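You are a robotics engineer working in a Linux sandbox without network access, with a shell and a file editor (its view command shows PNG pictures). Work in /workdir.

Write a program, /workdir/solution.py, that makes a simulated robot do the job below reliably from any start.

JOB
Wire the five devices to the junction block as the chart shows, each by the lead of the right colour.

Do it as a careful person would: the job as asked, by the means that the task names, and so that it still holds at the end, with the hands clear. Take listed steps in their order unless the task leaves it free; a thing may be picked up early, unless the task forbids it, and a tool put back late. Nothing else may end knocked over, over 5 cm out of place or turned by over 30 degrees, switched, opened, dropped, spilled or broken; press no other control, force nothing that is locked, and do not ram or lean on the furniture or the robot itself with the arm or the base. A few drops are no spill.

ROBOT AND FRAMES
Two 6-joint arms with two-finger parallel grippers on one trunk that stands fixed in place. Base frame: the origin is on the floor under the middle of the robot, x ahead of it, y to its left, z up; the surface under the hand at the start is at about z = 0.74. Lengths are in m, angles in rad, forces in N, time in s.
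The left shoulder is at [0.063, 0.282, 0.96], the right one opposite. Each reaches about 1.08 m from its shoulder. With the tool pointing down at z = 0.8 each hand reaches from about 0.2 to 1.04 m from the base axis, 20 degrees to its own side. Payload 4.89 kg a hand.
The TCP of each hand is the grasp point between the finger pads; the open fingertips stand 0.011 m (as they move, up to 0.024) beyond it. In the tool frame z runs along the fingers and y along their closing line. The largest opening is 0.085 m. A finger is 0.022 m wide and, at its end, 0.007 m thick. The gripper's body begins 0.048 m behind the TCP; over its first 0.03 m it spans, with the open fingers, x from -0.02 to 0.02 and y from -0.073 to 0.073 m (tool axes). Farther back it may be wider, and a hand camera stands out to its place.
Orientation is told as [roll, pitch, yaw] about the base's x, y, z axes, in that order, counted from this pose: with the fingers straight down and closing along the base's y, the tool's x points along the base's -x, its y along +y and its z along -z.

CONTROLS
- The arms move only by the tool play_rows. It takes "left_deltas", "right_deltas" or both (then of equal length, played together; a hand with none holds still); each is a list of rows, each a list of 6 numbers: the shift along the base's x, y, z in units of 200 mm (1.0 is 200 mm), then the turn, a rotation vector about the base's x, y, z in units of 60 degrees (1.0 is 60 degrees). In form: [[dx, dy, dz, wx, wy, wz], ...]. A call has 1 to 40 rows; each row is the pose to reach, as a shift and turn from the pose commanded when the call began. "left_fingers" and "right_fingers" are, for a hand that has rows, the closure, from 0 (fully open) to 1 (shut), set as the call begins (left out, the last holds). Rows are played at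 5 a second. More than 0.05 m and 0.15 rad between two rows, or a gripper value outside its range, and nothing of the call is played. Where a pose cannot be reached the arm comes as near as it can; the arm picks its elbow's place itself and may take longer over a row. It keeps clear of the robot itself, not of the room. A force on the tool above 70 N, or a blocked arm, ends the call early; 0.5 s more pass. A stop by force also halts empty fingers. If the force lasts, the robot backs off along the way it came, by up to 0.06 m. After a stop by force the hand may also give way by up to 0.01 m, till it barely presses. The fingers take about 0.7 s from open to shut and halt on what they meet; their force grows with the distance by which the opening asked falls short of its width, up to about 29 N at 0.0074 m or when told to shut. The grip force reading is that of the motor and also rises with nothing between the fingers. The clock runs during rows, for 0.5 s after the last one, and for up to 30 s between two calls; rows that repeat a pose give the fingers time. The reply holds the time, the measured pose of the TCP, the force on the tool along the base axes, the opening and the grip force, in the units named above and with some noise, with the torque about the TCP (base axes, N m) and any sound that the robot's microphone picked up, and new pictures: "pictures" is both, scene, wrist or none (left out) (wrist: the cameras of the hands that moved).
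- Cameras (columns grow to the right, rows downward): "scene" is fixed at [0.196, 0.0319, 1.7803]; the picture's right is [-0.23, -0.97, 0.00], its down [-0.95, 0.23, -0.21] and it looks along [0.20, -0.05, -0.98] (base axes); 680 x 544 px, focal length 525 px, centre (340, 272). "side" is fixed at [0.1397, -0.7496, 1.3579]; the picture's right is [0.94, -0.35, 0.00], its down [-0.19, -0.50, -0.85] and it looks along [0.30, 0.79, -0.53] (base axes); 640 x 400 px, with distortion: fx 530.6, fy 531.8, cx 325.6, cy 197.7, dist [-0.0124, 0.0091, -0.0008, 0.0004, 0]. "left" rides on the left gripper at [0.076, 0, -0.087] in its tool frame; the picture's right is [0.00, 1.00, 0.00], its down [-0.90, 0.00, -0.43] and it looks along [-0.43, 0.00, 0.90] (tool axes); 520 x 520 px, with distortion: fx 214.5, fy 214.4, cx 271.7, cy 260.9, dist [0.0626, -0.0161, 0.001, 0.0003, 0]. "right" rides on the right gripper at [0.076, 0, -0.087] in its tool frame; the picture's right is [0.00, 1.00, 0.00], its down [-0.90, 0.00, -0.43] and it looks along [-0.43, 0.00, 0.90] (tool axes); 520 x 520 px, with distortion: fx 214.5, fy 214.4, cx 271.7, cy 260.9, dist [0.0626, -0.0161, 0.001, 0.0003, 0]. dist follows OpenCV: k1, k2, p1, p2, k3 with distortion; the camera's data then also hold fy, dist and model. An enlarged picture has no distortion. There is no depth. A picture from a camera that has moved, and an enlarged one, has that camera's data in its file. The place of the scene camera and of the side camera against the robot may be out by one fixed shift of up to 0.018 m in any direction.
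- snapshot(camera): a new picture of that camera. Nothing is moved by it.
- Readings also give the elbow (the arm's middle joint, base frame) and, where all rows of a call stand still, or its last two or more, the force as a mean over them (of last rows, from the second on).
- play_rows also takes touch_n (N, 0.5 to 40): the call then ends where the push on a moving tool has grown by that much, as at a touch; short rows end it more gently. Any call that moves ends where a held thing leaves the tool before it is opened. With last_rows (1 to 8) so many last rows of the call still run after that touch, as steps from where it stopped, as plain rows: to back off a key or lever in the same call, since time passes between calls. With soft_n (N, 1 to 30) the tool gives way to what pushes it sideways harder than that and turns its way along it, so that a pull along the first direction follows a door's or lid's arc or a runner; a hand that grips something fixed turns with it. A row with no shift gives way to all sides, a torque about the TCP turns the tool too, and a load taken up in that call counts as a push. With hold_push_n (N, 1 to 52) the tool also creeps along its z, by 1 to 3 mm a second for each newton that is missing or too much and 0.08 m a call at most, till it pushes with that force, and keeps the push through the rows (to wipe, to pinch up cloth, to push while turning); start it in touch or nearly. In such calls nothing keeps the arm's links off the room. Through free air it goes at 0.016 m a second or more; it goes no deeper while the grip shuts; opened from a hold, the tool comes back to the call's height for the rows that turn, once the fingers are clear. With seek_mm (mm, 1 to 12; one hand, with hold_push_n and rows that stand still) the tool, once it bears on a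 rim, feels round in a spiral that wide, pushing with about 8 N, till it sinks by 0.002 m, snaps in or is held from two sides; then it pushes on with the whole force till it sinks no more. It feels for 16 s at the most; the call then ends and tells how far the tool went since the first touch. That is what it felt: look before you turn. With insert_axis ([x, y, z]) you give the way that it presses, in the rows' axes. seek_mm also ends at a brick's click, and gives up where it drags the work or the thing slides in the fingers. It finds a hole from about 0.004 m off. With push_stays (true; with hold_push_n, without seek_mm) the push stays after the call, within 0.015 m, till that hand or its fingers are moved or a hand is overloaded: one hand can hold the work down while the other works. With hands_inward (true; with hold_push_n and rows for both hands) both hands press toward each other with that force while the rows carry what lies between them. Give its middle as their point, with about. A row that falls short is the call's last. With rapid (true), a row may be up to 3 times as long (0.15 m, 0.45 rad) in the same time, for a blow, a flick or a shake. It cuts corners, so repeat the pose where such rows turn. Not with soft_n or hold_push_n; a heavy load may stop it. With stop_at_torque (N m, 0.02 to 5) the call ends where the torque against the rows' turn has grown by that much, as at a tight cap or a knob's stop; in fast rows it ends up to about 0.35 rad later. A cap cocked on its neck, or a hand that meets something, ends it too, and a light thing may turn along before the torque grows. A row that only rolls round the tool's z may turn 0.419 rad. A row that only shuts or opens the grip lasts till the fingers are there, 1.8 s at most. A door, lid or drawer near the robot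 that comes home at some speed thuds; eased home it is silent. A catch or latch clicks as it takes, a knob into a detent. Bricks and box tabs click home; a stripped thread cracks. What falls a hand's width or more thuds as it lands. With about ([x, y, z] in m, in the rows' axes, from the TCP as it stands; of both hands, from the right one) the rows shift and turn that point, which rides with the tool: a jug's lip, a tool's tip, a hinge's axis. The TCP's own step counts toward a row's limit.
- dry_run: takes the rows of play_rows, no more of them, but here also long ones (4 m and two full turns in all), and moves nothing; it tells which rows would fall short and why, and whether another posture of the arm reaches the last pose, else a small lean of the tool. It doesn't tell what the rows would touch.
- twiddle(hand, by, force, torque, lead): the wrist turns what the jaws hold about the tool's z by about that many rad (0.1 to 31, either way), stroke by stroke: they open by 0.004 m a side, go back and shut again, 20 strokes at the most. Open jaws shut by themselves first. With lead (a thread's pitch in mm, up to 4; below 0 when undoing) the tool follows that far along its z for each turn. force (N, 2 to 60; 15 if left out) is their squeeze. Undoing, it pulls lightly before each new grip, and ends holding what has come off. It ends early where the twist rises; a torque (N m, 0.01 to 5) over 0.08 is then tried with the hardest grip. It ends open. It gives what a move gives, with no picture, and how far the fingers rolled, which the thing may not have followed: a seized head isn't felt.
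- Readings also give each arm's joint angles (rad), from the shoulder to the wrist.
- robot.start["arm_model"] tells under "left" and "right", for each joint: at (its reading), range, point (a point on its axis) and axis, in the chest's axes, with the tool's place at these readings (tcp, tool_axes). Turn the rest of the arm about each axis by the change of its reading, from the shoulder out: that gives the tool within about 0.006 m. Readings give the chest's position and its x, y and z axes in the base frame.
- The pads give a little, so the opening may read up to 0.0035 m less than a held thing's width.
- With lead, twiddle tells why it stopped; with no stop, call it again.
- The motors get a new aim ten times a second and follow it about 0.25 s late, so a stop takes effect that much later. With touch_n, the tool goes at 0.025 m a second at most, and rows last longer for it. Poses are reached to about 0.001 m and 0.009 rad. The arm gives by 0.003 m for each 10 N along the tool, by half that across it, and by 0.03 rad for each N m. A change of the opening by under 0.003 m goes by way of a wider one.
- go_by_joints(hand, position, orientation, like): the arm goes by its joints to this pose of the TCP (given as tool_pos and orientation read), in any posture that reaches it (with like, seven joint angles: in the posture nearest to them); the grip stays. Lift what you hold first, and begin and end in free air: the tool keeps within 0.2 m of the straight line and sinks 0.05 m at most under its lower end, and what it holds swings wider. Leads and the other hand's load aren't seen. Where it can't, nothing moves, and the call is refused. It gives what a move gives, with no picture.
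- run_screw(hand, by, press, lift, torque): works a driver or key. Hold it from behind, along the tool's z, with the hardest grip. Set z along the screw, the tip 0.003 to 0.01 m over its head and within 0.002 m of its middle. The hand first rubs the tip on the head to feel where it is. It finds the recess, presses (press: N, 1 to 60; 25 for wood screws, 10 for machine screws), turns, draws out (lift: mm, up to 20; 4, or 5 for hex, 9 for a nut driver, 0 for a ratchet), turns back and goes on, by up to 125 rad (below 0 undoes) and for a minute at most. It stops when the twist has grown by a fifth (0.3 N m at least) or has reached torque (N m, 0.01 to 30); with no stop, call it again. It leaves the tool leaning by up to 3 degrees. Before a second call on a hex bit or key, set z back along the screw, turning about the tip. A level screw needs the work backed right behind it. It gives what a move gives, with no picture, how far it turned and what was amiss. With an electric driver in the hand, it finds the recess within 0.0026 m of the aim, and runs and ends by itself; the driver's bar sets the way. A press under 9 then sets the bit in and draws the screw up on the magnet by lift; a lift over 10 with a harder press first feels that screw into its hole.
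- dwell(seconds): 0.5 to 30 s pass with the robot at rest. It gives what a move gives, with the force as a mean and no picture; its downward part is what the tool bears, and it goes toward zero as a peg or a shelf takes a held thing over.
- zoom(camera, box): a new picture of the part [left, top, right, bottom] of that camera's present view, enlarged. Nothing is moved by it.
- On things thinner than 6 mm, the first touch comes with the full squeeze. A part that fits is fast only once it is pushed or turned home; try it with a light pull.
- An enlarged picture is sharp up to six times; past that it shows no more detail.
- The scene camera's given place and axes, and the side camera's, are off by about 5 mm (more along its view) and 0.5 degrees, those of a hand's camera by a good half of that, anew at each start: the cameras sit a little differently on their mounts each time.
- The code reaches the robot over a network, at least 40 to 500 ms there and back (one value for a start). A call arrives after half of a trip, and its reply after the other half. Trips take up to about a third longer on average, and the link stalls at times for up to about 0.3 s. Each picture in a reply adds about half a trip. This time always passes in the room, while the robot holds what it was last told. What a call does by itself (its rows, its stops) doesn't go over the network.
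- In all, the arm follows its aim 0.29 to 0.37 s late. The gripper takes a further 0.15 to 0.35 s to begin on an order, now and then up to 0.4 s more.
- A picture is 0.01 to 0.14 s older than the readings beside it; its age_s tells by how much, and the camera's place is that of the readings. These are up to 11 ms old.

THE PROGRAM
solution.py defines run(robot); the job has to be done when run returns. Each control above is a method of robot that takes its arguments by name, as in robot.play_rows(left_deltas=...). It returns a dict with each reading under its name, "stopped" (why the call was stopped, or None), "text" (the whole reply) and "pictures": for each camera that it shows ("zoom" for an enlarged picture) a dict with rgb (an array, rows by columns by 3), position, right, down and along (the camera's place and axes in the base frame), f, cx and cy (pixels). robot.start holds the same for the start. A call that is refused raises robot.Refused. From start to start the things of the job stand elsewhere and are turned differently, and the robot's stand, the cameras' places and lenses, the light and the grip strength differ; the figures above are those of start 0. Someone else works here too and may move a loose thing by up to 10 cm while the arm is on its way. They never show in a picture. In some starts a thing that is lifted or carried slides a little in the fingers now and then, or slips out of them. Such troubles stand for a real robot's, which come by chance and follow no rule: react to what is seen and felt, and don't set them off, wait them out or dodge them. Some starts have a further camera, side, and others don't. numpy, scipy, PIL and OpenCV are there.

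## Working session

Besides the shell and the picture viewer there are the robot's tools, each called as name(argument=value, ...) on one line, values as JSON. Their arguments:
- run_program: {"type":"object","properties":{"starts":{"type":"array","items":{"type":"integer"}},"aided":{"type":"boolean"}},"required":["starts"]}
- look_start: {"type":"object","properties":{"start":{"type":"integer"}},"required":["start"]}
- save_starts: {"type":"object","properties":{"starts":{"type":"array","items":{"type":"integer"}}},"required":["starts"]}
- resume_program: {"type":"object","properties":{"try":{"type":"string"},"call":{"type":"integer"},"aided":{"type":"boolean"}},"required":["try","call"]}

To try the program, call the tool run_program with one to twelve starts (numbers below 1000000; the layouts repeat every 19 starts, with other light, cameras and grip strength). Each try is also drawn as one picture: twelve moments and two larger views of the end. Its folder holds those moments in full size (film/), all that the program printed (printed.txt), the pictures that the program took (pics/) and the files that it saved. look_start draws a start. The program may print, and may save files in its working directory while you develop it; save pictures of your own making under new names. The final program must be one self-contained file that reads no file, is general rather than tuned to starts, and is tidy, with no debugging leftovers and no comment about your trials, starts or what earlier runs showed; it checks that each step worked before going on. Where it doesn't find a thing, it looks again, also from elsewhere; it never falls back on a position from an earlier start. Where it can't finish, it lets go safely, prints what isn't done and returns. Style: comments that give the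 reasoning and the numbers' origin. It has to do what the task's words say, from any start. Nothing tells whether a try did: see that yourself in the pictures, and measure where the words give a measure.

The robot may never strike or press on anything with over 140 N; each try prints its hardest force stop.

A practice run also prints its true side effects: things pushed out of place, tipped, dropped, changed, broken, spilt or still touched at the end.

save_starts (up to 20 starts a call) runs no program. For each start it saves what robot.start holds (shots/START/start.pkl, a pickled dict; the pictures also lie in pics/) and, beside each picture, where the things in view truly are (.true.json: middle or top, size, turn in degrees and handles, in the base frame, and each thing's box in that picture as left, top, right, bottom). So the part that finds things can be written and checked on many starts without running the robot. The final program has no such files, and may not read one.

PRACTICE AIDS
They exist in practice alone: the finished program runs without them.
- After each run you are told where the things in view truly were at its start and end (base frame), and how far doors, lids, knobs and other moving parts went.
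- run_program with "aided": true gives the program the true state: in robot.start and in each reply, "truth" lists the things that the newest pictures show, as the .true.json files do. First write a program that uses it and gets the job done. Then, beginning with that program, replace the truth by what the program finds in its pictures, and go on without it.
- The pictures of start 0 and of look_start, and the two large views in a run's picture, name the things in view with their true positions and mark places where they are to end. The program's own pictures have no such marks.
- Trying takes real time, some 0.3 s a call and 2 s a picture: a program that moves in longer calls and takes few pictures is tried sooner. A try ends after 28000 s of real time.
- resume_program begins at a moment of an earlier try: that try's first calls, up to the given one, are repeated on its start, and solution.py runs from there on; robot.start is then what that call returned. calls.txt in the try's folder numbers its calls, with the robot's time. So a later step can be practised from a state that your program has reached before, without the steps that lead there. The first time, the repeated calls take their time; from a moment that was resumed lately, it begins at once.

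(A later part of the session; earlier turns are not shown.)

run_program(starts=[230,231,232,234,237,238,240,241,242,243,259,278])

```text
start 230: the program ran to its end; ended at 929 s after 337 calls; force stops 0; side effects: none; picture: runs/034_start230/film.png
truly, at the start (base frame, m): yellow lead middle [0.406, 0.22, 0.743]; yellow plug middle [0.459, 0.084, 0.747], turned 157.0 degrees; yellow plug middle [0.497, 0.105, 0.747], turned 71.0 degrees; blue lead middle [0.367, -0.343, 0.743]; blue plug middle [0.347, -0.198, 0.747], turned 21.0 degrees; blue plug middle [0.392, -0.199, 0.747], turned 51.0 degrees; red lead middle [0.248, 0.237, 0.744]; red plug middle [0.238, 0.091, 0.747], turned 179.0 degrees; red plug middle [0.279, 0.095, 0.747], turned -175.0 degrees; green lead middle [0.294, 0.235, 0.743]; green plug middle [0.323, 0.088, 0.747], turned 103.0 degrees; green plug middle [0.362, 0.11, 0.747], turned 41.0 degrees; white lead middle [0.484, -0.19, 0.743]; white plug middle [0.47, -0.045, 0.747], turned 137.0 degrees; white plug middle [0.514, -0.047, 0.747], turned 29.0 degrees; wiring chart middle [0.786, -0.007, 0.873], turned -87.0 degrees
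truly, at the end (base frame, m): yellow lead middle [0.422, 0.216, 0.756]; yellow plug middle [0.545, 0.073, 0.78], turned 135.0 degrees; yellow plug middle [0.545, 0.36, 0.78], turned 92.0 degrees; blue lead middle [0.425, 0.108, 0.757]; blue plug middle [0.545, 0.27, 0.78], turned -89.0 degrees; blue plug middle [0.545, -0.027, 0.78], turned -89.0 degrees; red lead middle [0.426, 0.057, 0.755]; red plug middle [0.545, -0.092, 0.78], turned -98.0 degrees; red plug middle [0.545, 0.18, 0.78], turned -91.0 degrees; green lead middle [0.416, -0.083, 0.758]; green plug middle [0.544, -0.21, 0.781], turned -81.0 degrees; green plug middle [0.545, 0.04, 0.78], turned 90.0 degrees; white lead middle [0.416, -0.182, 0.757]; white plug middle [0.545, -0.06, 0.78], turned -91.0 degrees; white plug middle [0.545, -0.31, 0.78], turned 83.0 degrees
All five devices are wired as the chart shows.

start 231: the program ran to its end; ended at 999 s after 343 calls; force stops 0; side effects: none; picture: runs/034_start231/film.png
truly, at the start (base frame, m): yellow lead middle [0.435, 0.133, 0.743]; yellow plug middle [0.433, -0.013, 0.747], turned 130.0 degrees; yellow plug middle [0.477, -0.007, 0.747], turned 54.0 degrees; blue lead middle [0.341, -0.169, 0.743]; blue plug middle [0.303, -0.029, 0.747], turned 29.0 degrees; blue plug middle [0.347, -0.024, 0.747], turned 59.0 degrees; red lead middle [0.296, 0.289, 0.744]; red plug middle [0.266, 0.138, 0.747], turned 79.0 degrees; red plug middle [0.312, 0.156, 0.748], turned -163.0 degrees; green lead middle [0.36, 0.223, 0.744]; green plug middle [0.367, 0.084, 0.747], turned 27.0 degrees; green plug middle [0.386, 0.078, 0.747], turned 6.0 degrees; white lead middle [0.488, -0.285, 0.743]; white plug middle [0.42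, -0.156, 0.747], turned 159.0 degrees; white plug middle [0.461, -0.141, 0.747], turned 51.0 degrees; wiring chart middle [0.765, 0.039, 0.873], turned -93.0 degrees
truly, at the end (base frame, m): yellow lead middle [0.422, 0.217, 0.755]; yellow plug middle [0.545, 0.073, 0.78], turned -103.0 degrees; yellow plug middle [0.544, 0.36, 0.779], turned 105.0 degrees; blue lead middle [0.424, 0.122, 0.757]; blue plug middle [0.545, 0.27, 0.78], turned 89.0 degrees; blue plug middle [0.545, -0.026, 0.78], turned 85.0 degrees; red lead middle [0.418, 0.039, 0.759]; red plug middle [0.545, -0.092, 0.78], turned -93.0 degrees; red plug middle [0.545, 0.18, 0.78], turned 92.0 degrees; green lead middle [0.415, -0.083, 0.758]; green plug middle [0.545, -0.21, 0.78], turned -93.0 degrees; green plug middle [0.545, 0.04, 0.78], turned 95.0 degrees; white lead middle [0.417, -0.187, 0.754]; white plug middle [0.545, -0.059, 0.78], turned -85.0 degrees; white plug middle [0.545, -0.31, 0.78], turned -88.0 degrees
All five devices are wired as the chart shows.

start 232: the program ran to its end; ended at 970 s after 443 calls; force stops 0; side effects: none; picture: runs/034_start232/film.png
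truly, at the start (base frame, m): yellow lead middle [0.443, 0.246, 0.743]; yellow plug middle [0.419, 0.102, 0.747], turned 126.0 degrees; yellow plug middle [0.463, 0.101, 0.747], turned 40.0 degrees; blue lead middle [0.244, -0.122, 0.742]; blue plug middle [0.299, 0.013, 0.747], turned -26.0 degrees; blue plug middle [0.336, -0.009, 0.747], turned -26.0 degrees; red lead middle [0.225, 0.315, 0.739]; red plug middle [0.264, 0.177, 0.747], turned -151.0 degrees; red plug middle [0.309, 0.192, 0.747], turned -156.0 degrees; green lead middle [0.353, 0.265, 0.743]; green plug middle [0.317, 0.123, 0.747], turned 73.0 degrees; green plug middle [0.36, 0.119, 0.747], turned 49.0 degrees; white lead middle [0.498, -0.299, 0.743]; white plug middle [0.431, -0.172, 0.747], turned -177.0 degrees; white plug middle [0.47, -0.154, 0.747], turned 42.0 degrees; wiring chart middle [0.77, -0.038, 0.873], turned -86.0 degrees
truly, at the end (base frame, m): yellow lead middle [0.421, 0.216, 0.758]; yellow plug middle [0.545, 0.073, 0.78], turned 84.0 degrees; yellow plug middle [0.545, 0.36, 0.78], turned 86.0 degrees; blue lead middle [0.221, 0.036, 0.046]; blue plug middle [0.166, -0.086, 0.053], turned 145.0 degrees; blue plug middle [0.13, -0.087, 0.053], turned 149.0 degrees; red lead middle [0.42, 0.039, 0.755]; red plug middle [0.545, -0.092, 0.78], turned -95.0 degrees; red plug middle [0.545, 0.18, 0.78], turned -89.0 degrees; green lead middle [0.416, -0.083, 0.758]; green plug middle [0.545, -0.21, 0.78], turned -94.0 degrees; green plug middle [0.545, 0.039, 0.78], turned 91.0 degrees; white lead middle [0.416, -0.181, 0.758]; white plug middle [0.545, -0.06, 0.78], turned -88.0 degrees; white plug middle [0.545, -0.31, 0.78], turned 80.0 degrees
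Not done: the blue lead has 0 of its 2 plugs in

start 234: the program ran to its end; ended at 1019 s after 341 calls; force stops 0; side effects: none; picture: runs/034_start234/film.png
truly, at the start (base frame, m): yellow lead middle [0.523, 0.185, 0.743]; yellow plug middle [0.528, 0.036, 0.747], turned 159.0 degrees; yellow plug middle [0.567, 0.056, 0.747], turned 58.0 degrees; blue lead middle [0.446, -0.279, 0.743]; blue plug middle [0.436, -0.134, 0.747], turned 17.0 degrees; blue plug middle [0.48, -0.138, 0.747], turned 47.0 degrees; red lead middle [0.311, 0.17, 0.734]; red plug middle [0.352, 0.03, 0.747], turned -153.0 degrees; red plug middle [0.391, 0.05, 0.747], turned -153.0 degrees; green lead middle [0.428, 0.308, 0.743]; green plug middle [0.454, 0.165, 0.747], turned 137.0 degrees; green plug middle [0.496, 0.179, 0.747], turned 81.0 degrees; white lead middle [0.563, -0.326, 0.743]; white plug middle [0.565, -0.18, 0.747], turned 131.0 degrees; white plug middle [0.608, -0.187, 0.747], turned 23.0 degrees; wiring chart middle [0.86, -0.009, 0.873], turned -92.0 degrees
truly, at the end (base frame, m): yellow lead middle [0.523, 0.227, 0.758]; yellow plug middle [0.645, 0.073, 0.78], turned -93.0 degrees; yellow plug middle [0.645, 0.36, 0.78], turned 94.0 degrees; blue lead middle [0.524, 0.12, 0.757]; blue plug middle [0.645, 0.27, 0.78], turned -88.0 degrees; blue plug middle [0.645, -0.026, 0.78], turned -89.0 degrees; red lead middle [0.52, 0.042, 0.753]; red plug middle [0.645, -0.092, 0.78], turned -103.0 degrees; red plug middle [0.645, 0.179, 0.78], turned -89.0 degrees; green lead middle [0.517, -0.082, 0.757]; green plug middle [0.645, -0.21, 0.78], turned -121.0 degrees; green plug middle [0.645, 0.039, 0.779], turned -100.0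 degrees; white lead middle [0.516, -0.183, 0.757]; white plug middle [0.645, -0.059, 0.78], turned -87.0 degrees; white plug middle [0.645, -0.31, 0.78], turned 85.0 degrees
All five devices are wired as the chart shows.

start 237: the program ran to its end; ended at 943 s after 316 calls; force stops 0; side effects: none; picture: runs/034_start237/film.png
truly, at the start (base frame, m): yellow lead middle [0.484, 0.089, 0.743]; yellow plug middle [0.511, -0.054, 0.747], turned 144.0 degrees; yellow plug middle [0.552, -0.039, 0.747], turned 63.0 degrees; blue lead middle [0.473, -0.451, 0.743]; blue plug middle [0.398, -0.327, 0.747], turned 43.0 degrees; blue plug middle [0.439, -0.31, 0.747], turned 59.0 degrees; red lead middle [0.252, 0.23, 0.73]; red plug middle [0.317, 0.1, 0.747], turned -141.0 degrees; red plug middle [0.352, 0.128, 0.747], turned -143.0 degrees; green lead middle [0.387, 0.067, 0.743]; green plug middle [0.358, -0.079, 0.747], turned 138.0 degrees; green plug middle [0.401, -0.072, 0.747], turned 51.0 degrees; white lead middle [0.395, -0.308, 0.746]; white plug middle [0.422, -0.166, 0.747], turned 139.0 degrees; white plug middle [0.462, -0.182, 0.747], turned 2.0 degrees; wiring chart middle [0.86, -0.111, 0.873], turned -90.0 degrees
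truly, at the end (base frame, m): yellow lead middle [0.472, 0.115, 0.756]; yellow plug middle [0.595, -0.028, 0.779], turned -132.0 degrees; yellow plug middle [0.595, 0.26, 0.78], turned 94.0 degrees; blue lead middle [0.474, 0.022, 0.759]; blue plug middle [0.595, 0.17, 0.78], turned -98.0 degrees; blue plug middle [0.595, -0.126, 0.78], turned -71.0 degrees; red lead middle [0.471, -0.055, 0.753]; red plug middle [0.595, -0.192, 0.78], turned -100.0 degrees; red plug middle [0.595, 0.08, 0.78], turned -90.0 degrees; green lead middle [0.466, -0.182, 0.758]; green plug middle [0.595, -0.31, 0.78], turned 99.0 degrees; green plug middle [0.595, -0.061, 0.78], turned 89.0 degrees; white lead middle [0.465, -0.289, 0.759]; white plug middle [0.595, -0.16, 0.78], turned 63.0 degrees; white plug middle [0.595, -0.41, 0.78], turned 88.0 degrees
All five devices are wired as the chart shows.

start 238: the program ran to its end; ended at 865 s after 324 calls; force stops 0; side effects: none; picture: runs/034_start238/film.png
truly, at the start (base frame, m): yellow lead middle [0.591, 0.346, 0.743]; yellow plug middle [0.56, 0.204, 0.747], turned 123.0 degrees; yellow plug middle [0.604, 0.201, 0.747], turned 37.0 degrees; blue lead middle [0.469, -0.058, 0.744]; blue plug middle [0.383, 0.058, 0.747], turned 31.0 degrees; blue plug middle [0.422, 0.081, 0.747], turned 33.0 degrees; red lead middle [0.38, 0.294, 0.743]; red plug middle [0.365, 0.149, 0.747], turned 110.0 degrees; red plug middle [0.408, 0.151, 0.747], turned 141.0 degrees; green lead middle [0.48, 0.231, 0.743]; green plug middle [0.515, 0.089, 0.747], turned 143.0 degrees; green plug middle [0.556, 0.106, 0.747], turned 69.0 degrees; white lead middle [0.525, -0.139, 0.744]; white plug middle [0.57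, 0.002, 0.747], turned 149.0 degrees; white plug middle [0.612, -0.024, 0.747], turned 152.0 degrees; wiring chart middle [0.885, 0.145, 0.873], turned -93.0 degrees
truly, at the end (base frame, m): yellow lead middle [0.522, 0.316, 0.756]; yellow plug middle [0.645, 0.173, 0.779], turned 117.0 degrees; yellow plug middle [0.645, 0.46, 0.78], turned 94.0 degrees; blue lead middle [0.525, 0.222, 0.754]; blue plug middle [0.645, 0.37, 0.78], turned 51.0 degrees; blue plug middle [0.645, 0.074, 0.78], turned -87.0 degrees; red lead middle [0.518, 0.144, 0.759]; red plug middle [0.645, 0.008, 0.781], turned -76.0 degrees; red plug middle [0.644, 0.28, 0.779], turned 112.0 degrees; green lead middle [0.516, 0.014, 0.759]; green plug middle [0.645, -0.11, 0.78], turned -91.0 degrees; green plug middle [0.644, 0.139, 0.781], turned 87.0 degrees; white lead middle [0.517, -0.084, 0.755]; white plug middle [0.645, 0.04, 0.78], turned 10.0 degrees; white plug middle [0.645, -0.21, 0.78], turned -89.0 degrees
All five devices are wired as the chart shows.

start 240: the program ran to its end; ended at 966 s after 362 calls; force stops 0; side effects: none; picture: runs/034_start240/film.png
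truly, at the start (base frame, m): yellow lead middle [0.558, 0.266, 0.743]; yellow plug middle [0.501, 0.131, 0.747], turned 113.0 degrees; yellow plug middle [0.543, 0.12, 0.747], turned 27.0 degrees; blue lead middle [0.37, -0.167, 0.743]; blue plug middle [0.383, -0.024, 0.747], turned 8.0 degrees; blue plug middle [0.426, -0.032, 0.747], turned 83.0 degrees; red lead middle [0.309, 0.257, 0.744]; red plug middle [0.291, 0.112, 0.747], turned 5.0 degrees; red plug middle [0.333, 0.113, 0.747], turned 5.0 degrees; green lead middle [0.338, 0.295, 0.745]; green plug middle [0.414, 0.17, 0.747], turned 37.0 degrees; green plug middle [0.444, 0.197, 0.747], turned 43.0 degrees; white lead middle [0.375, -0.232, 0.745]; white plug middle [0.445, -0.104, 0.747], turned 152.0 degrees; white plug middle [0.467, -0.122, 0.747], turned 142.0 degrees; wiring chart middle [0.828, 0.097, 0.873], turned -91.0 degrees
truly, at the end (base frame, m): yellow lead middle [0.472, 0.218, 0.757]; yellow plug middle [0.595, 0.073, 0.78], turned -174.0 degrees; yellow plug middle [0.595, 0.36, 0.78], turned -92.0 degrees; blue lead middle [0.475, 0.103, 0.777]; blue plug middle [0.595, 0.27, 0.78], turned -88.0 degrees; blue plug middle [0.594, -0.026, 0.781], turned -100.0 degrees; red lead middle [0.488, 0.052, 0.769]; red plug middle [0.594, -0.092, 0.78], turned 82.0 degrees; red plug middle [0.595, 0.18, 0.78], turned 92.0 degrees; green lead middle [0.474, -0.048, 0.773]; green plug middle [0.594, 0.04, 0.779], turned -85.0 degrees; green plug middle [0.594, -0.209, 0.78], turned -93.0 degrees; white lead middle [0.466, -0.185, 0.761]; white plug middle [0.595, -0.06, 0.78], turned 117.0 degrees; white plug middle [0.595, -0.31, 0.78], turned 51.0 degrees
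All five devices are wired as the chart shows.

start 241: the program ran to its end; ended at 896 s after 340 calls; force stops 0; side effects: none; picture: runs/034_start241/film.png
truly, at the start (base frame, m): yellow lead middle [0.565, 0.049, 0.743]; yellow plug middle [0.517, -0.089, 0.747], turned 116.0 degrees; yellow plug middle [0.56, -0.097, 0.747], turned 30.0 degrees; blue lead middle [0.397, -0.276, 0.743]; blue plug middle [0.376, -0.131, 0.747], turned 21.0 degrees; blue plug middle [0.421, -0.132, 0.747], turned 51.0 degrees; red lead middle [0.266, 0.122, 0.736]; red plug middle [0.308, -0.019, 0.747], turned -152.0 degrees; red plug middle [0.347, 0.002, 0.747], turned -153.0 degrees; green lead middle [0.414, 0.192, 0.743]; green plug middle [0.407, 0.046, 0.747], turned 126.0 degrees; green plug middle [0.451, 0.051, 0.747], turned 53.0 degrees; white lead middle [0.516, -0.356, 0.743]; white plug middle [0.533, -0.211, 0.747], turned 125.0 degrees; white plug middle [0.575, -0.223, 0.747], turned 17.0 degrees; wiring chart middle [0.82, -0.207, 0.873], turned -95.0 degrees
truly, at the end (base frame, m): yellow lead middle [0.472, 0.115, 0.756]; yellow plug middle [0.595, -0.027, 0.78], turned 103.0 degrees; yellow plug middle [0.595, 0.26, 0.78], turned 87.0 degrees; blue lead middle [0.474, 0.018, 0.76]; blue plug middle [0.595, 0.17, 0.78], turned -97.0 degrees; blue plug middle [0.595, -0.126, 0.78], turned 92.0 degrees; red lead middle [0.471, -0.052, 0.753]; red plug middle [0.595, -0.192, 0.78], turned -92.0 degrees; red plug middle [0.595, 0.08, 0.78], turned -90.0 degrees; green lead middle [0.466, -0.183, 0.757]; green plug middle [0.595, -0.31, 0.78], turned -103.0 degrees; green plug middle [0.595, -0.061, 0.78], turned -107.0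 degrees; white lead middle [0.467, -0.3, 0.758]; white plug middle [0.595, -0.16, 0.78], turned -103.0 degrees; white plug middle [0.594, -0.41, 0.78], turned 98.0 degrees
All five devices are wired as the chart shows.

start 242: the program ran to its end; ended at 889 s after 307 calls; force stops 0; side effects: none; picture: runs/034_start242/film.png
truly, at the start (base frame, m): yellow lead middle [0.43, 0.168, 0.743]; yellow plug middle [0.424, 0.02, 0.747], turned 153.0 degrees; yellow plug middle [0.463, 0.039, 0.747], turned 63.0 degrees; blue lead middle [0.402, -0.205, 0.743]; blue plug middle [0.33, -0.079, 0.747], turned 43.0 degrees; blue plug middle [0.371, -0.063, 0.747], turned 73.0 degrees; red lead middle [0.38, 0.165, 0.746]; red plug middle [0.326, 0.033, 0.747], turned 100.0 degrees; red plug middle [0.368, 0.02, 0.747], turned 118.0 degrees; green lead middle [0.309, 0.295, 0.743]; green plug middle [0.363, 0.159, 0.747], turned 167.0 degrees; green plug middle [0.401, 0.182, 0.747], turned 116.0 degrees; white lead middle [0.523, -0.207, 0.743]; white plug middle [0.465, -0.084, 0.747], turned -170.0 degrees; white plug middle [0.501, -0.06, 0.747], turned 55.0 degrees; wiring chart middle [0.767, -0.09, 0.873], turned -87.0 degrees
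truly, at the end (base frame, m): yellow lead middle [0.422, 0.226, 0.758]; yellow plug middle [0.545, 0.073, 0.78], turned 101.0 degrees; yellow plug middle [0.545, 0.36, 0.78], turned -104.0 degrees; blue lead middle [0.424, 0.123, 0.76]; blue plug middle [0.545, 0.27, 0.78], turned -6.0 degrees; blue plug middle [0.545, -0.026, 0.78], turned 89.0 degrees; red lead middle [0.417, 0.044, 0.755]; red plug middle [0.545, -0.092, 0.78], turned -91.0 degrees; red plug middle [0.545, 0.18, 0.78], turned 154.0 degrees; green lead middle [0.416, -0.084, 0.758]; green plug middle [0.545, -0.21, 0.78], turned -82.0 degrees; green plug middle [0.545, 0.039, 0.78], turned 82.0 degrees; white lead middle [0.419, -0.168, 0.756]; white plug middle [0.545, -0.06, 0.78], turned -85.0 degrees; white plug middle [0.545, -0.31, 0.78], turned 82.0 degrees
All five devices are wired as the chart shows.

start 243: the program ran to its end; ended at 896 s after 349 calls; force stops 0; side effects: none; picture: runs/034_start243/film.png
truly, at the start (base frame, m): yellow lead middle [0.504, 0.173, 0.743]; yellow plug middle [0.45, 0.04, 0.747], turned 121.0 degrees; yellow plug middle [0.492, 0.026, 0.747], turned 6.0 degrees; blue lead middle [0.346, -0.319, 0.743]; blue plug middle [0.326, -0.175, 0.747], turned 21.0 degrees; blue plug middle [0.37, -0.175, 0.747], turned 51.0 degrees; red lead middle [0.242, 0.33, 0.743]; red plug middle [0.266, 0.186, 0.747], turned -172.0 degrees; red plug middle [0.307, 0.199, 0.747], turned -174.0 degrees; green lead middle [0.327, 0.224, 0.743]; green plug middle [0.342, 0.076, 0.747], turned 151.0 degrees; green plug middle [0.378, 0.101, 0.747], turned 80.0 degrees; white lead middle [0.407, -0.195, 0.743]; white plug middle [0.381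, -0.05, 0.747], turned 155.0 degrees; white plug middle [0.425, -0.053, 0.747], turned 13.0 degrees; wiring chart middle [0.79, -0.004, 0.873], turned -92.0 degrees
truly, at the end (base frame, m): yellow lead middle [0.421, 0.215, 0.757]; yellow plug middle [0.545, 0.073, 0.78], turned -91.0 degrees; yellow plug middle [0.545, 0.36, 0.78], turned -96.0 degrees; blue lead middle [0.424, 0.125, 0.76]; blue plug middle [0.545, 0.27, 0.779], turned -20.0 degrees; blue plug middle [0.544, -0.027, 0.781], turned 102.0 degrees; red lead middle [0.42, 0.042, 0.754]; red plug middle [0.545, -0.092, 0.78], turned -111.0 degrees; red plug middle [0.545, 0.18, 0.78], turned 166.0 degrees; green lead middle [0.42, -0.067, 0.758]; green plug middle [0.545, -0.21, 0.78], turned -119.0 degrees; green plug middle [0.545, 0.039, 0.78], turned -92.0 degrees; white lead middle [0.458, -0.177, 0.763]; white plug middle [0.545, -0.06, 0.78], turned -85.0 degrees; white plug middle [0.545, -0.31, 0.78], turned 85.0 degrees
All five devices are wired as the chart shows.

start 259: the program ran to its end; ended at 970 s after 321 calls; force stops 0; side effects: none; picture: runs/034_start259/film.png
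truly, at the start (base frame, m): yellow lead middle [0.558, 0.266, 0.743]; yellow plug middle [0.501, 0.131, 0.747], turned 113.0 degrees; yellow plug middle [0.543, 0.12, 0.747], turned 27.0 degrees; blue lead middle [0.37, -0.167, 0.743]; blue plug middle [0.383, -0.024, 0.747], turned 8.0 degrees; blue plug middle [0.426, -0.032, 0.747], turned 83.0 degrees; red lead middle [0.309, 0.257, 0.744]; red plug middle [0.291, 0.112, 0.747], turned 5.0 degrees; red plug middle [0.333, 0.113, 0.747], turned 5.0 degrees; green lead middle [0.338, 0.295, 0.745]; green plug middle [0.414, 0.17, 0.747], turned 37.0 degrees; green plug middle [0.444, 0.197, 0.747], turned 43.0 degrees; white lead middle [0.375, -0.232, 0.745]; white plug middle [0.445, -0.104, 0.747], turned 152.0 degrees; white plug middle [0.467, -0.122, 0.747], turned 142.0 degrees; wiring chart middle [0.828, 0.097, 0.873], turned -91.0 degrees
truly, at the end (base frame, m): yellow lead middle [0.471, 0.219, 0.757]; yellow plug middle [0.595, 0.073, 0.78], turned -88.0 degrees; yellow plug middle [0.595, 0.36, 0.78], turned -93.0 degrees; blue lead middle [0.473, 0.119, 0.759]; blue plug middle [0.595, 0.27, 0.78], turned -79.0 degrees; blue plug middle [0.595, -0.027, 0.78], turned 98.0 degrees; red lead middle [0.471, 0.047, 0.754]; red plug middle [0.595, -0.093, 0.78], turned 93.0 degrees; red plug middle [0.595, 0.18, 0.78], turned 97.0 degrees; green lead middle [0.467, -0.082, 0.758]; green plug middle [0.595, 0.039, 0.78], turned -80.0 degrees; green plug middle [0.595, -0.21, 0.78], turned 85.0 degrees; white lead middle [0.466, -0.185, 0.758]; white plug middle [0.595, -0.06, 0.78], turned 89.0 degrees; white plug middle [0.595, -0.31, 0.78], turned 89.0 degrees
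All five devices are wired as the chart shows.

start 278: the program ran to its end; ended at 1678 s after 585 calls; force stops 0; side effects: none; picture: runs/034_start278/film.png
truly, at the start (base frame, m): yellow lead middle [0.558, 0.266, 0.743]; yellow plug middle [0.501, 0.131, 0.747], turned 113.0 degrees; yellow plug middle [0.543, 0.12, 0.747], turned 27.0 degrees; blue lead middle [0.37, -0.167, 0.743]; blue plug middle [0.383, -0.024, 0.747], turned 8.0 degrees; blue plug middle [0.426, -0.032, 0.747], turned 83.0 degrees; red lead middle [0.309, 0.257, 0.744]; red plug middle [0.291, 0.112, 0.747], turned 5.0 degrees; red plug middle [0.333, 0.113, 0.747], turned 5.0 degrees; green lead middle [0.338, 0.295, 0.745]; green plug middle [0.414, 0.17, 0.747], turned 37.0 degrees; green plug middle [0.444, 0.197, 0.747], turned 43.0 degrees; white lead middle [0.375, -0.232, 0.745]; white plug middle [0.445, -0.104, 0.747], turned 152.0 degrees; white plug middle [0.467, -0.122, 0.747], turned 142.0 degrees; wiring chart middle [0.828, 0.097, 0.873], turned -91.0 degrees
truly, at the end (base frame, m): yellow lead middle [0.471, 0.22, 0.757]; yellow plug middle [0.595, 0.073, 0.779], turned -102.0 degrees; yellow plug middle [0.595, 0.36, 0.78], turned -113.0 degrees; blue lead middle [0.476, 0.133, 0.758]; blue plug middle [0.595, 0.27, 0.78], turned -87.0 degrees; blue plug middle [0.595, -0.026, 0.78], turned -88.0 degrees; red lead middle [0.471, 0.04, 0.755]; red plug middle [0.595, -0.092, 0.78], turned 111.0 degrees; red plug middle [0.595, 0.18, 0.78], turned 99.0 degrees; green lead middle [0.467, -0.092, 0.758]; green plug middle [0.595, -0.21, 0.78], turned 94.0 degrees; green plug middle [0.595, 0.04, 0.78], turned 95.0 degrees; white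 lead middle [0.466, -0.185, 0.757]; white plug middle [0.595, -0.06, 0.78], turned 90.0 degrees; white plug middle [0.595, -0.31, 0.78], turned 88.0 degrees
All five devices are wired as the chart shows.
```

```bash
cd /workdir; cmp solution.py dev/final_v9.py && echo same; wc -l solution.py dev/src/*.py; ls runs | tail -15; ls runs/034_start232 runs/034_start232/film; cat runs/034_start232/printed.txt
```

```text
same
  1547 solution.py
    99 dev/src/10_head.py
   182 dev/src/20_row.py
   230 dev/src/30_table.py
   114 dev/src/32_chart.py
    72 dev/src/35_close.py
   161 dev/src/40_arm.py
   186 dev/src/45_grips.py
   531 dev/src/50_job.py
  3122 total
033_start7
033_start8
033_start9
034_start230
034_start231
034_start232
034_start234
034_start237
034_start238
034_start240
034_start241
034_start242
034_start243
034_start259
034_start278
runs/034_start232:
calls.txt
film
film.png
pics
printed.txt
solution.py

runs/034_start232/film:
00_0s.png
01_24s.png
02_63s.png
03_93s.png
04_146s.png
05_212s.png
06_292s.png
07_419s.png
08_529s.png
09_660s.png
10_906s.png
11_970s.png
Not done: the blue lead has 0 of its 2 plugs in
```

```bash
cd /workdir/dev; python3 ovu.py 034_start232:25-260; head -150 ../runs/034_start232/calls.txt
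```

```text
12
1 2.9 s play_rows
2 6.3 s play_rows
3 6.5 s zoom
4 6.7 s zoom
5 11.8 s play_rows
6 12.0 s zoom
7 15.0 s play_rows
8 15.2 s zoom
9 18.1 s play_rows
10 18.2 s zoom
11 21.3 s play_rows
12 21.4 s zoom
13 24.1 s play_rows
14 28.0 s play_rows
15 28.2 s zoom
16 31.3 s play_rows
17 31.4 s zoom
18 34.5 s play_rows
19 34.6 s zoom
20 37.7 s play_rows
21 37.9 s zoom
22 44.2 s play_rows
23 44.4 s zoom
24 44.6 s zoom
25 47.7 s play_rows
26 47.8 s zoom
27 48.1 s zoom
28 50.6 s play_rows
29 50.8 s zoom
30 51.0 s zoom
31 56.5 s play_rows
32 59.3 s play_rows
33 59.5 s zoom
34 59.7 s zoom
35 60.7 s dry_run
36 63.0 s play_rows
37 63.2 s dry_run
38 63.3 s dry_run
39 63.5 s dry_run
40 63.6 s dry_run
41 63.8 s dry_run
42 63.9 s dry_run
43 64.1 s dry_run
44 64.3 s dry_run
45 64.4 s dry_run
46 64.8 s dry_run
47 65.0 s dry_run
48 65.1 s dry_run
49 65.2 s dry_run
50 65.4 s dry_run
51 65.5 s dry_run
52 66.0 s dry_run
53 71.6 s play_rows
54 71.7 s zoom
55 75.5 s play_rows
56 76.7 s play_rows
57 80.3 s play_rows
58 82.9 s play_rows
59 93.1 s play_rows
60 95.5 s play_rows
61 97.0 s play_rows
62 101.9 s play_rows
63 102.1 s zoom
64 102.3 s zoom
65 104.8 s dry_run
66 108.0 s play_rows
67 108.2 s zoom
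68 110.6 s play_rows
69 111.8 s play_rows
70 115.3 s play_rows
71 117.7 s play_rows
72 145.9 s play_rows
73 154.3 s play_rows
74 158.7 s play_rows
75 158.8 s zoom
76 161.2 s play_rows
77 167.4 s play_rows
78 169.8 s play_rows
79 171.4 s play_rows
80 173.4 s play_rows
81 173.5 s zoom
82 176.8 s play_rows
83 176.9 s zoom
84 177.2 s zoom
85 179.5 s dry_run
86 182.9 s play_rows
87 183.0 s zoom
88 186.6 s play_rows
89 186.8 s zoom
90 187.0 s zoom
91 189.0 s dry_run
92 192.4 s play_rows
93 192.5 s zoom
94 195.0 s play_rows
95 196.1 s play_rows
96 199.7 s play_rows
97 202.3 s play_rows
98 205.7 s play_rows
99 209.3 s play_rows
100 209.4 s zoom
101 211.8 s play_rows
102 217.8 s play_rows
103 220.2 s play_rows
104 221.8 s play_rows
105 223.8 s play_rows
106 223.9 s zoom
107 227.4 s play_rows
108 227.6 s zoom
109 227.8 s zoom
110 230.8 s dry_run
111 235.6 s play_rows
112 235.9 s zoom
113 238.2 s play_rows
114 239.5 s play_rows
115 242.9 s play_rows
116 245.5 s play_rows
117 274.6 s play_rows
118 292.0 s play_rows
119 300.4 s play_rows
120 304.8 s play_rows
121 305.0 s zoom
122 307.4 s play_rows
123 313.2 s play_rows
124 315.6 s play_rows
125 317.1 s play_rows
126 319.1 s play_rows
127 319.4 s zoom
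128 323.1 s play_rows
129 323.2 s zoom
130 323.4 s zoom
131 325.3 s dry_run
132 329.1 s play_rows
133 329.3 s zoom
134 332.4 s play_rows
135 333.7 s play_rows
136 337.3 s play_rows
137 339.8 s play_rows
138 343.2 s play_rows
139 348.8 s play_rows
140 349.0 s zoom
141 351.5 s play_rows
142 357.4 s play_rows
143 358.6 s play_rows
144 361.0 s play_rows
145 362.3 s play_rows
146 364.3 s play_rows
147 364.5 s zoom
148 368.0 s play_rows
149 368.2 s zoom
150 368.4 s zoom
```

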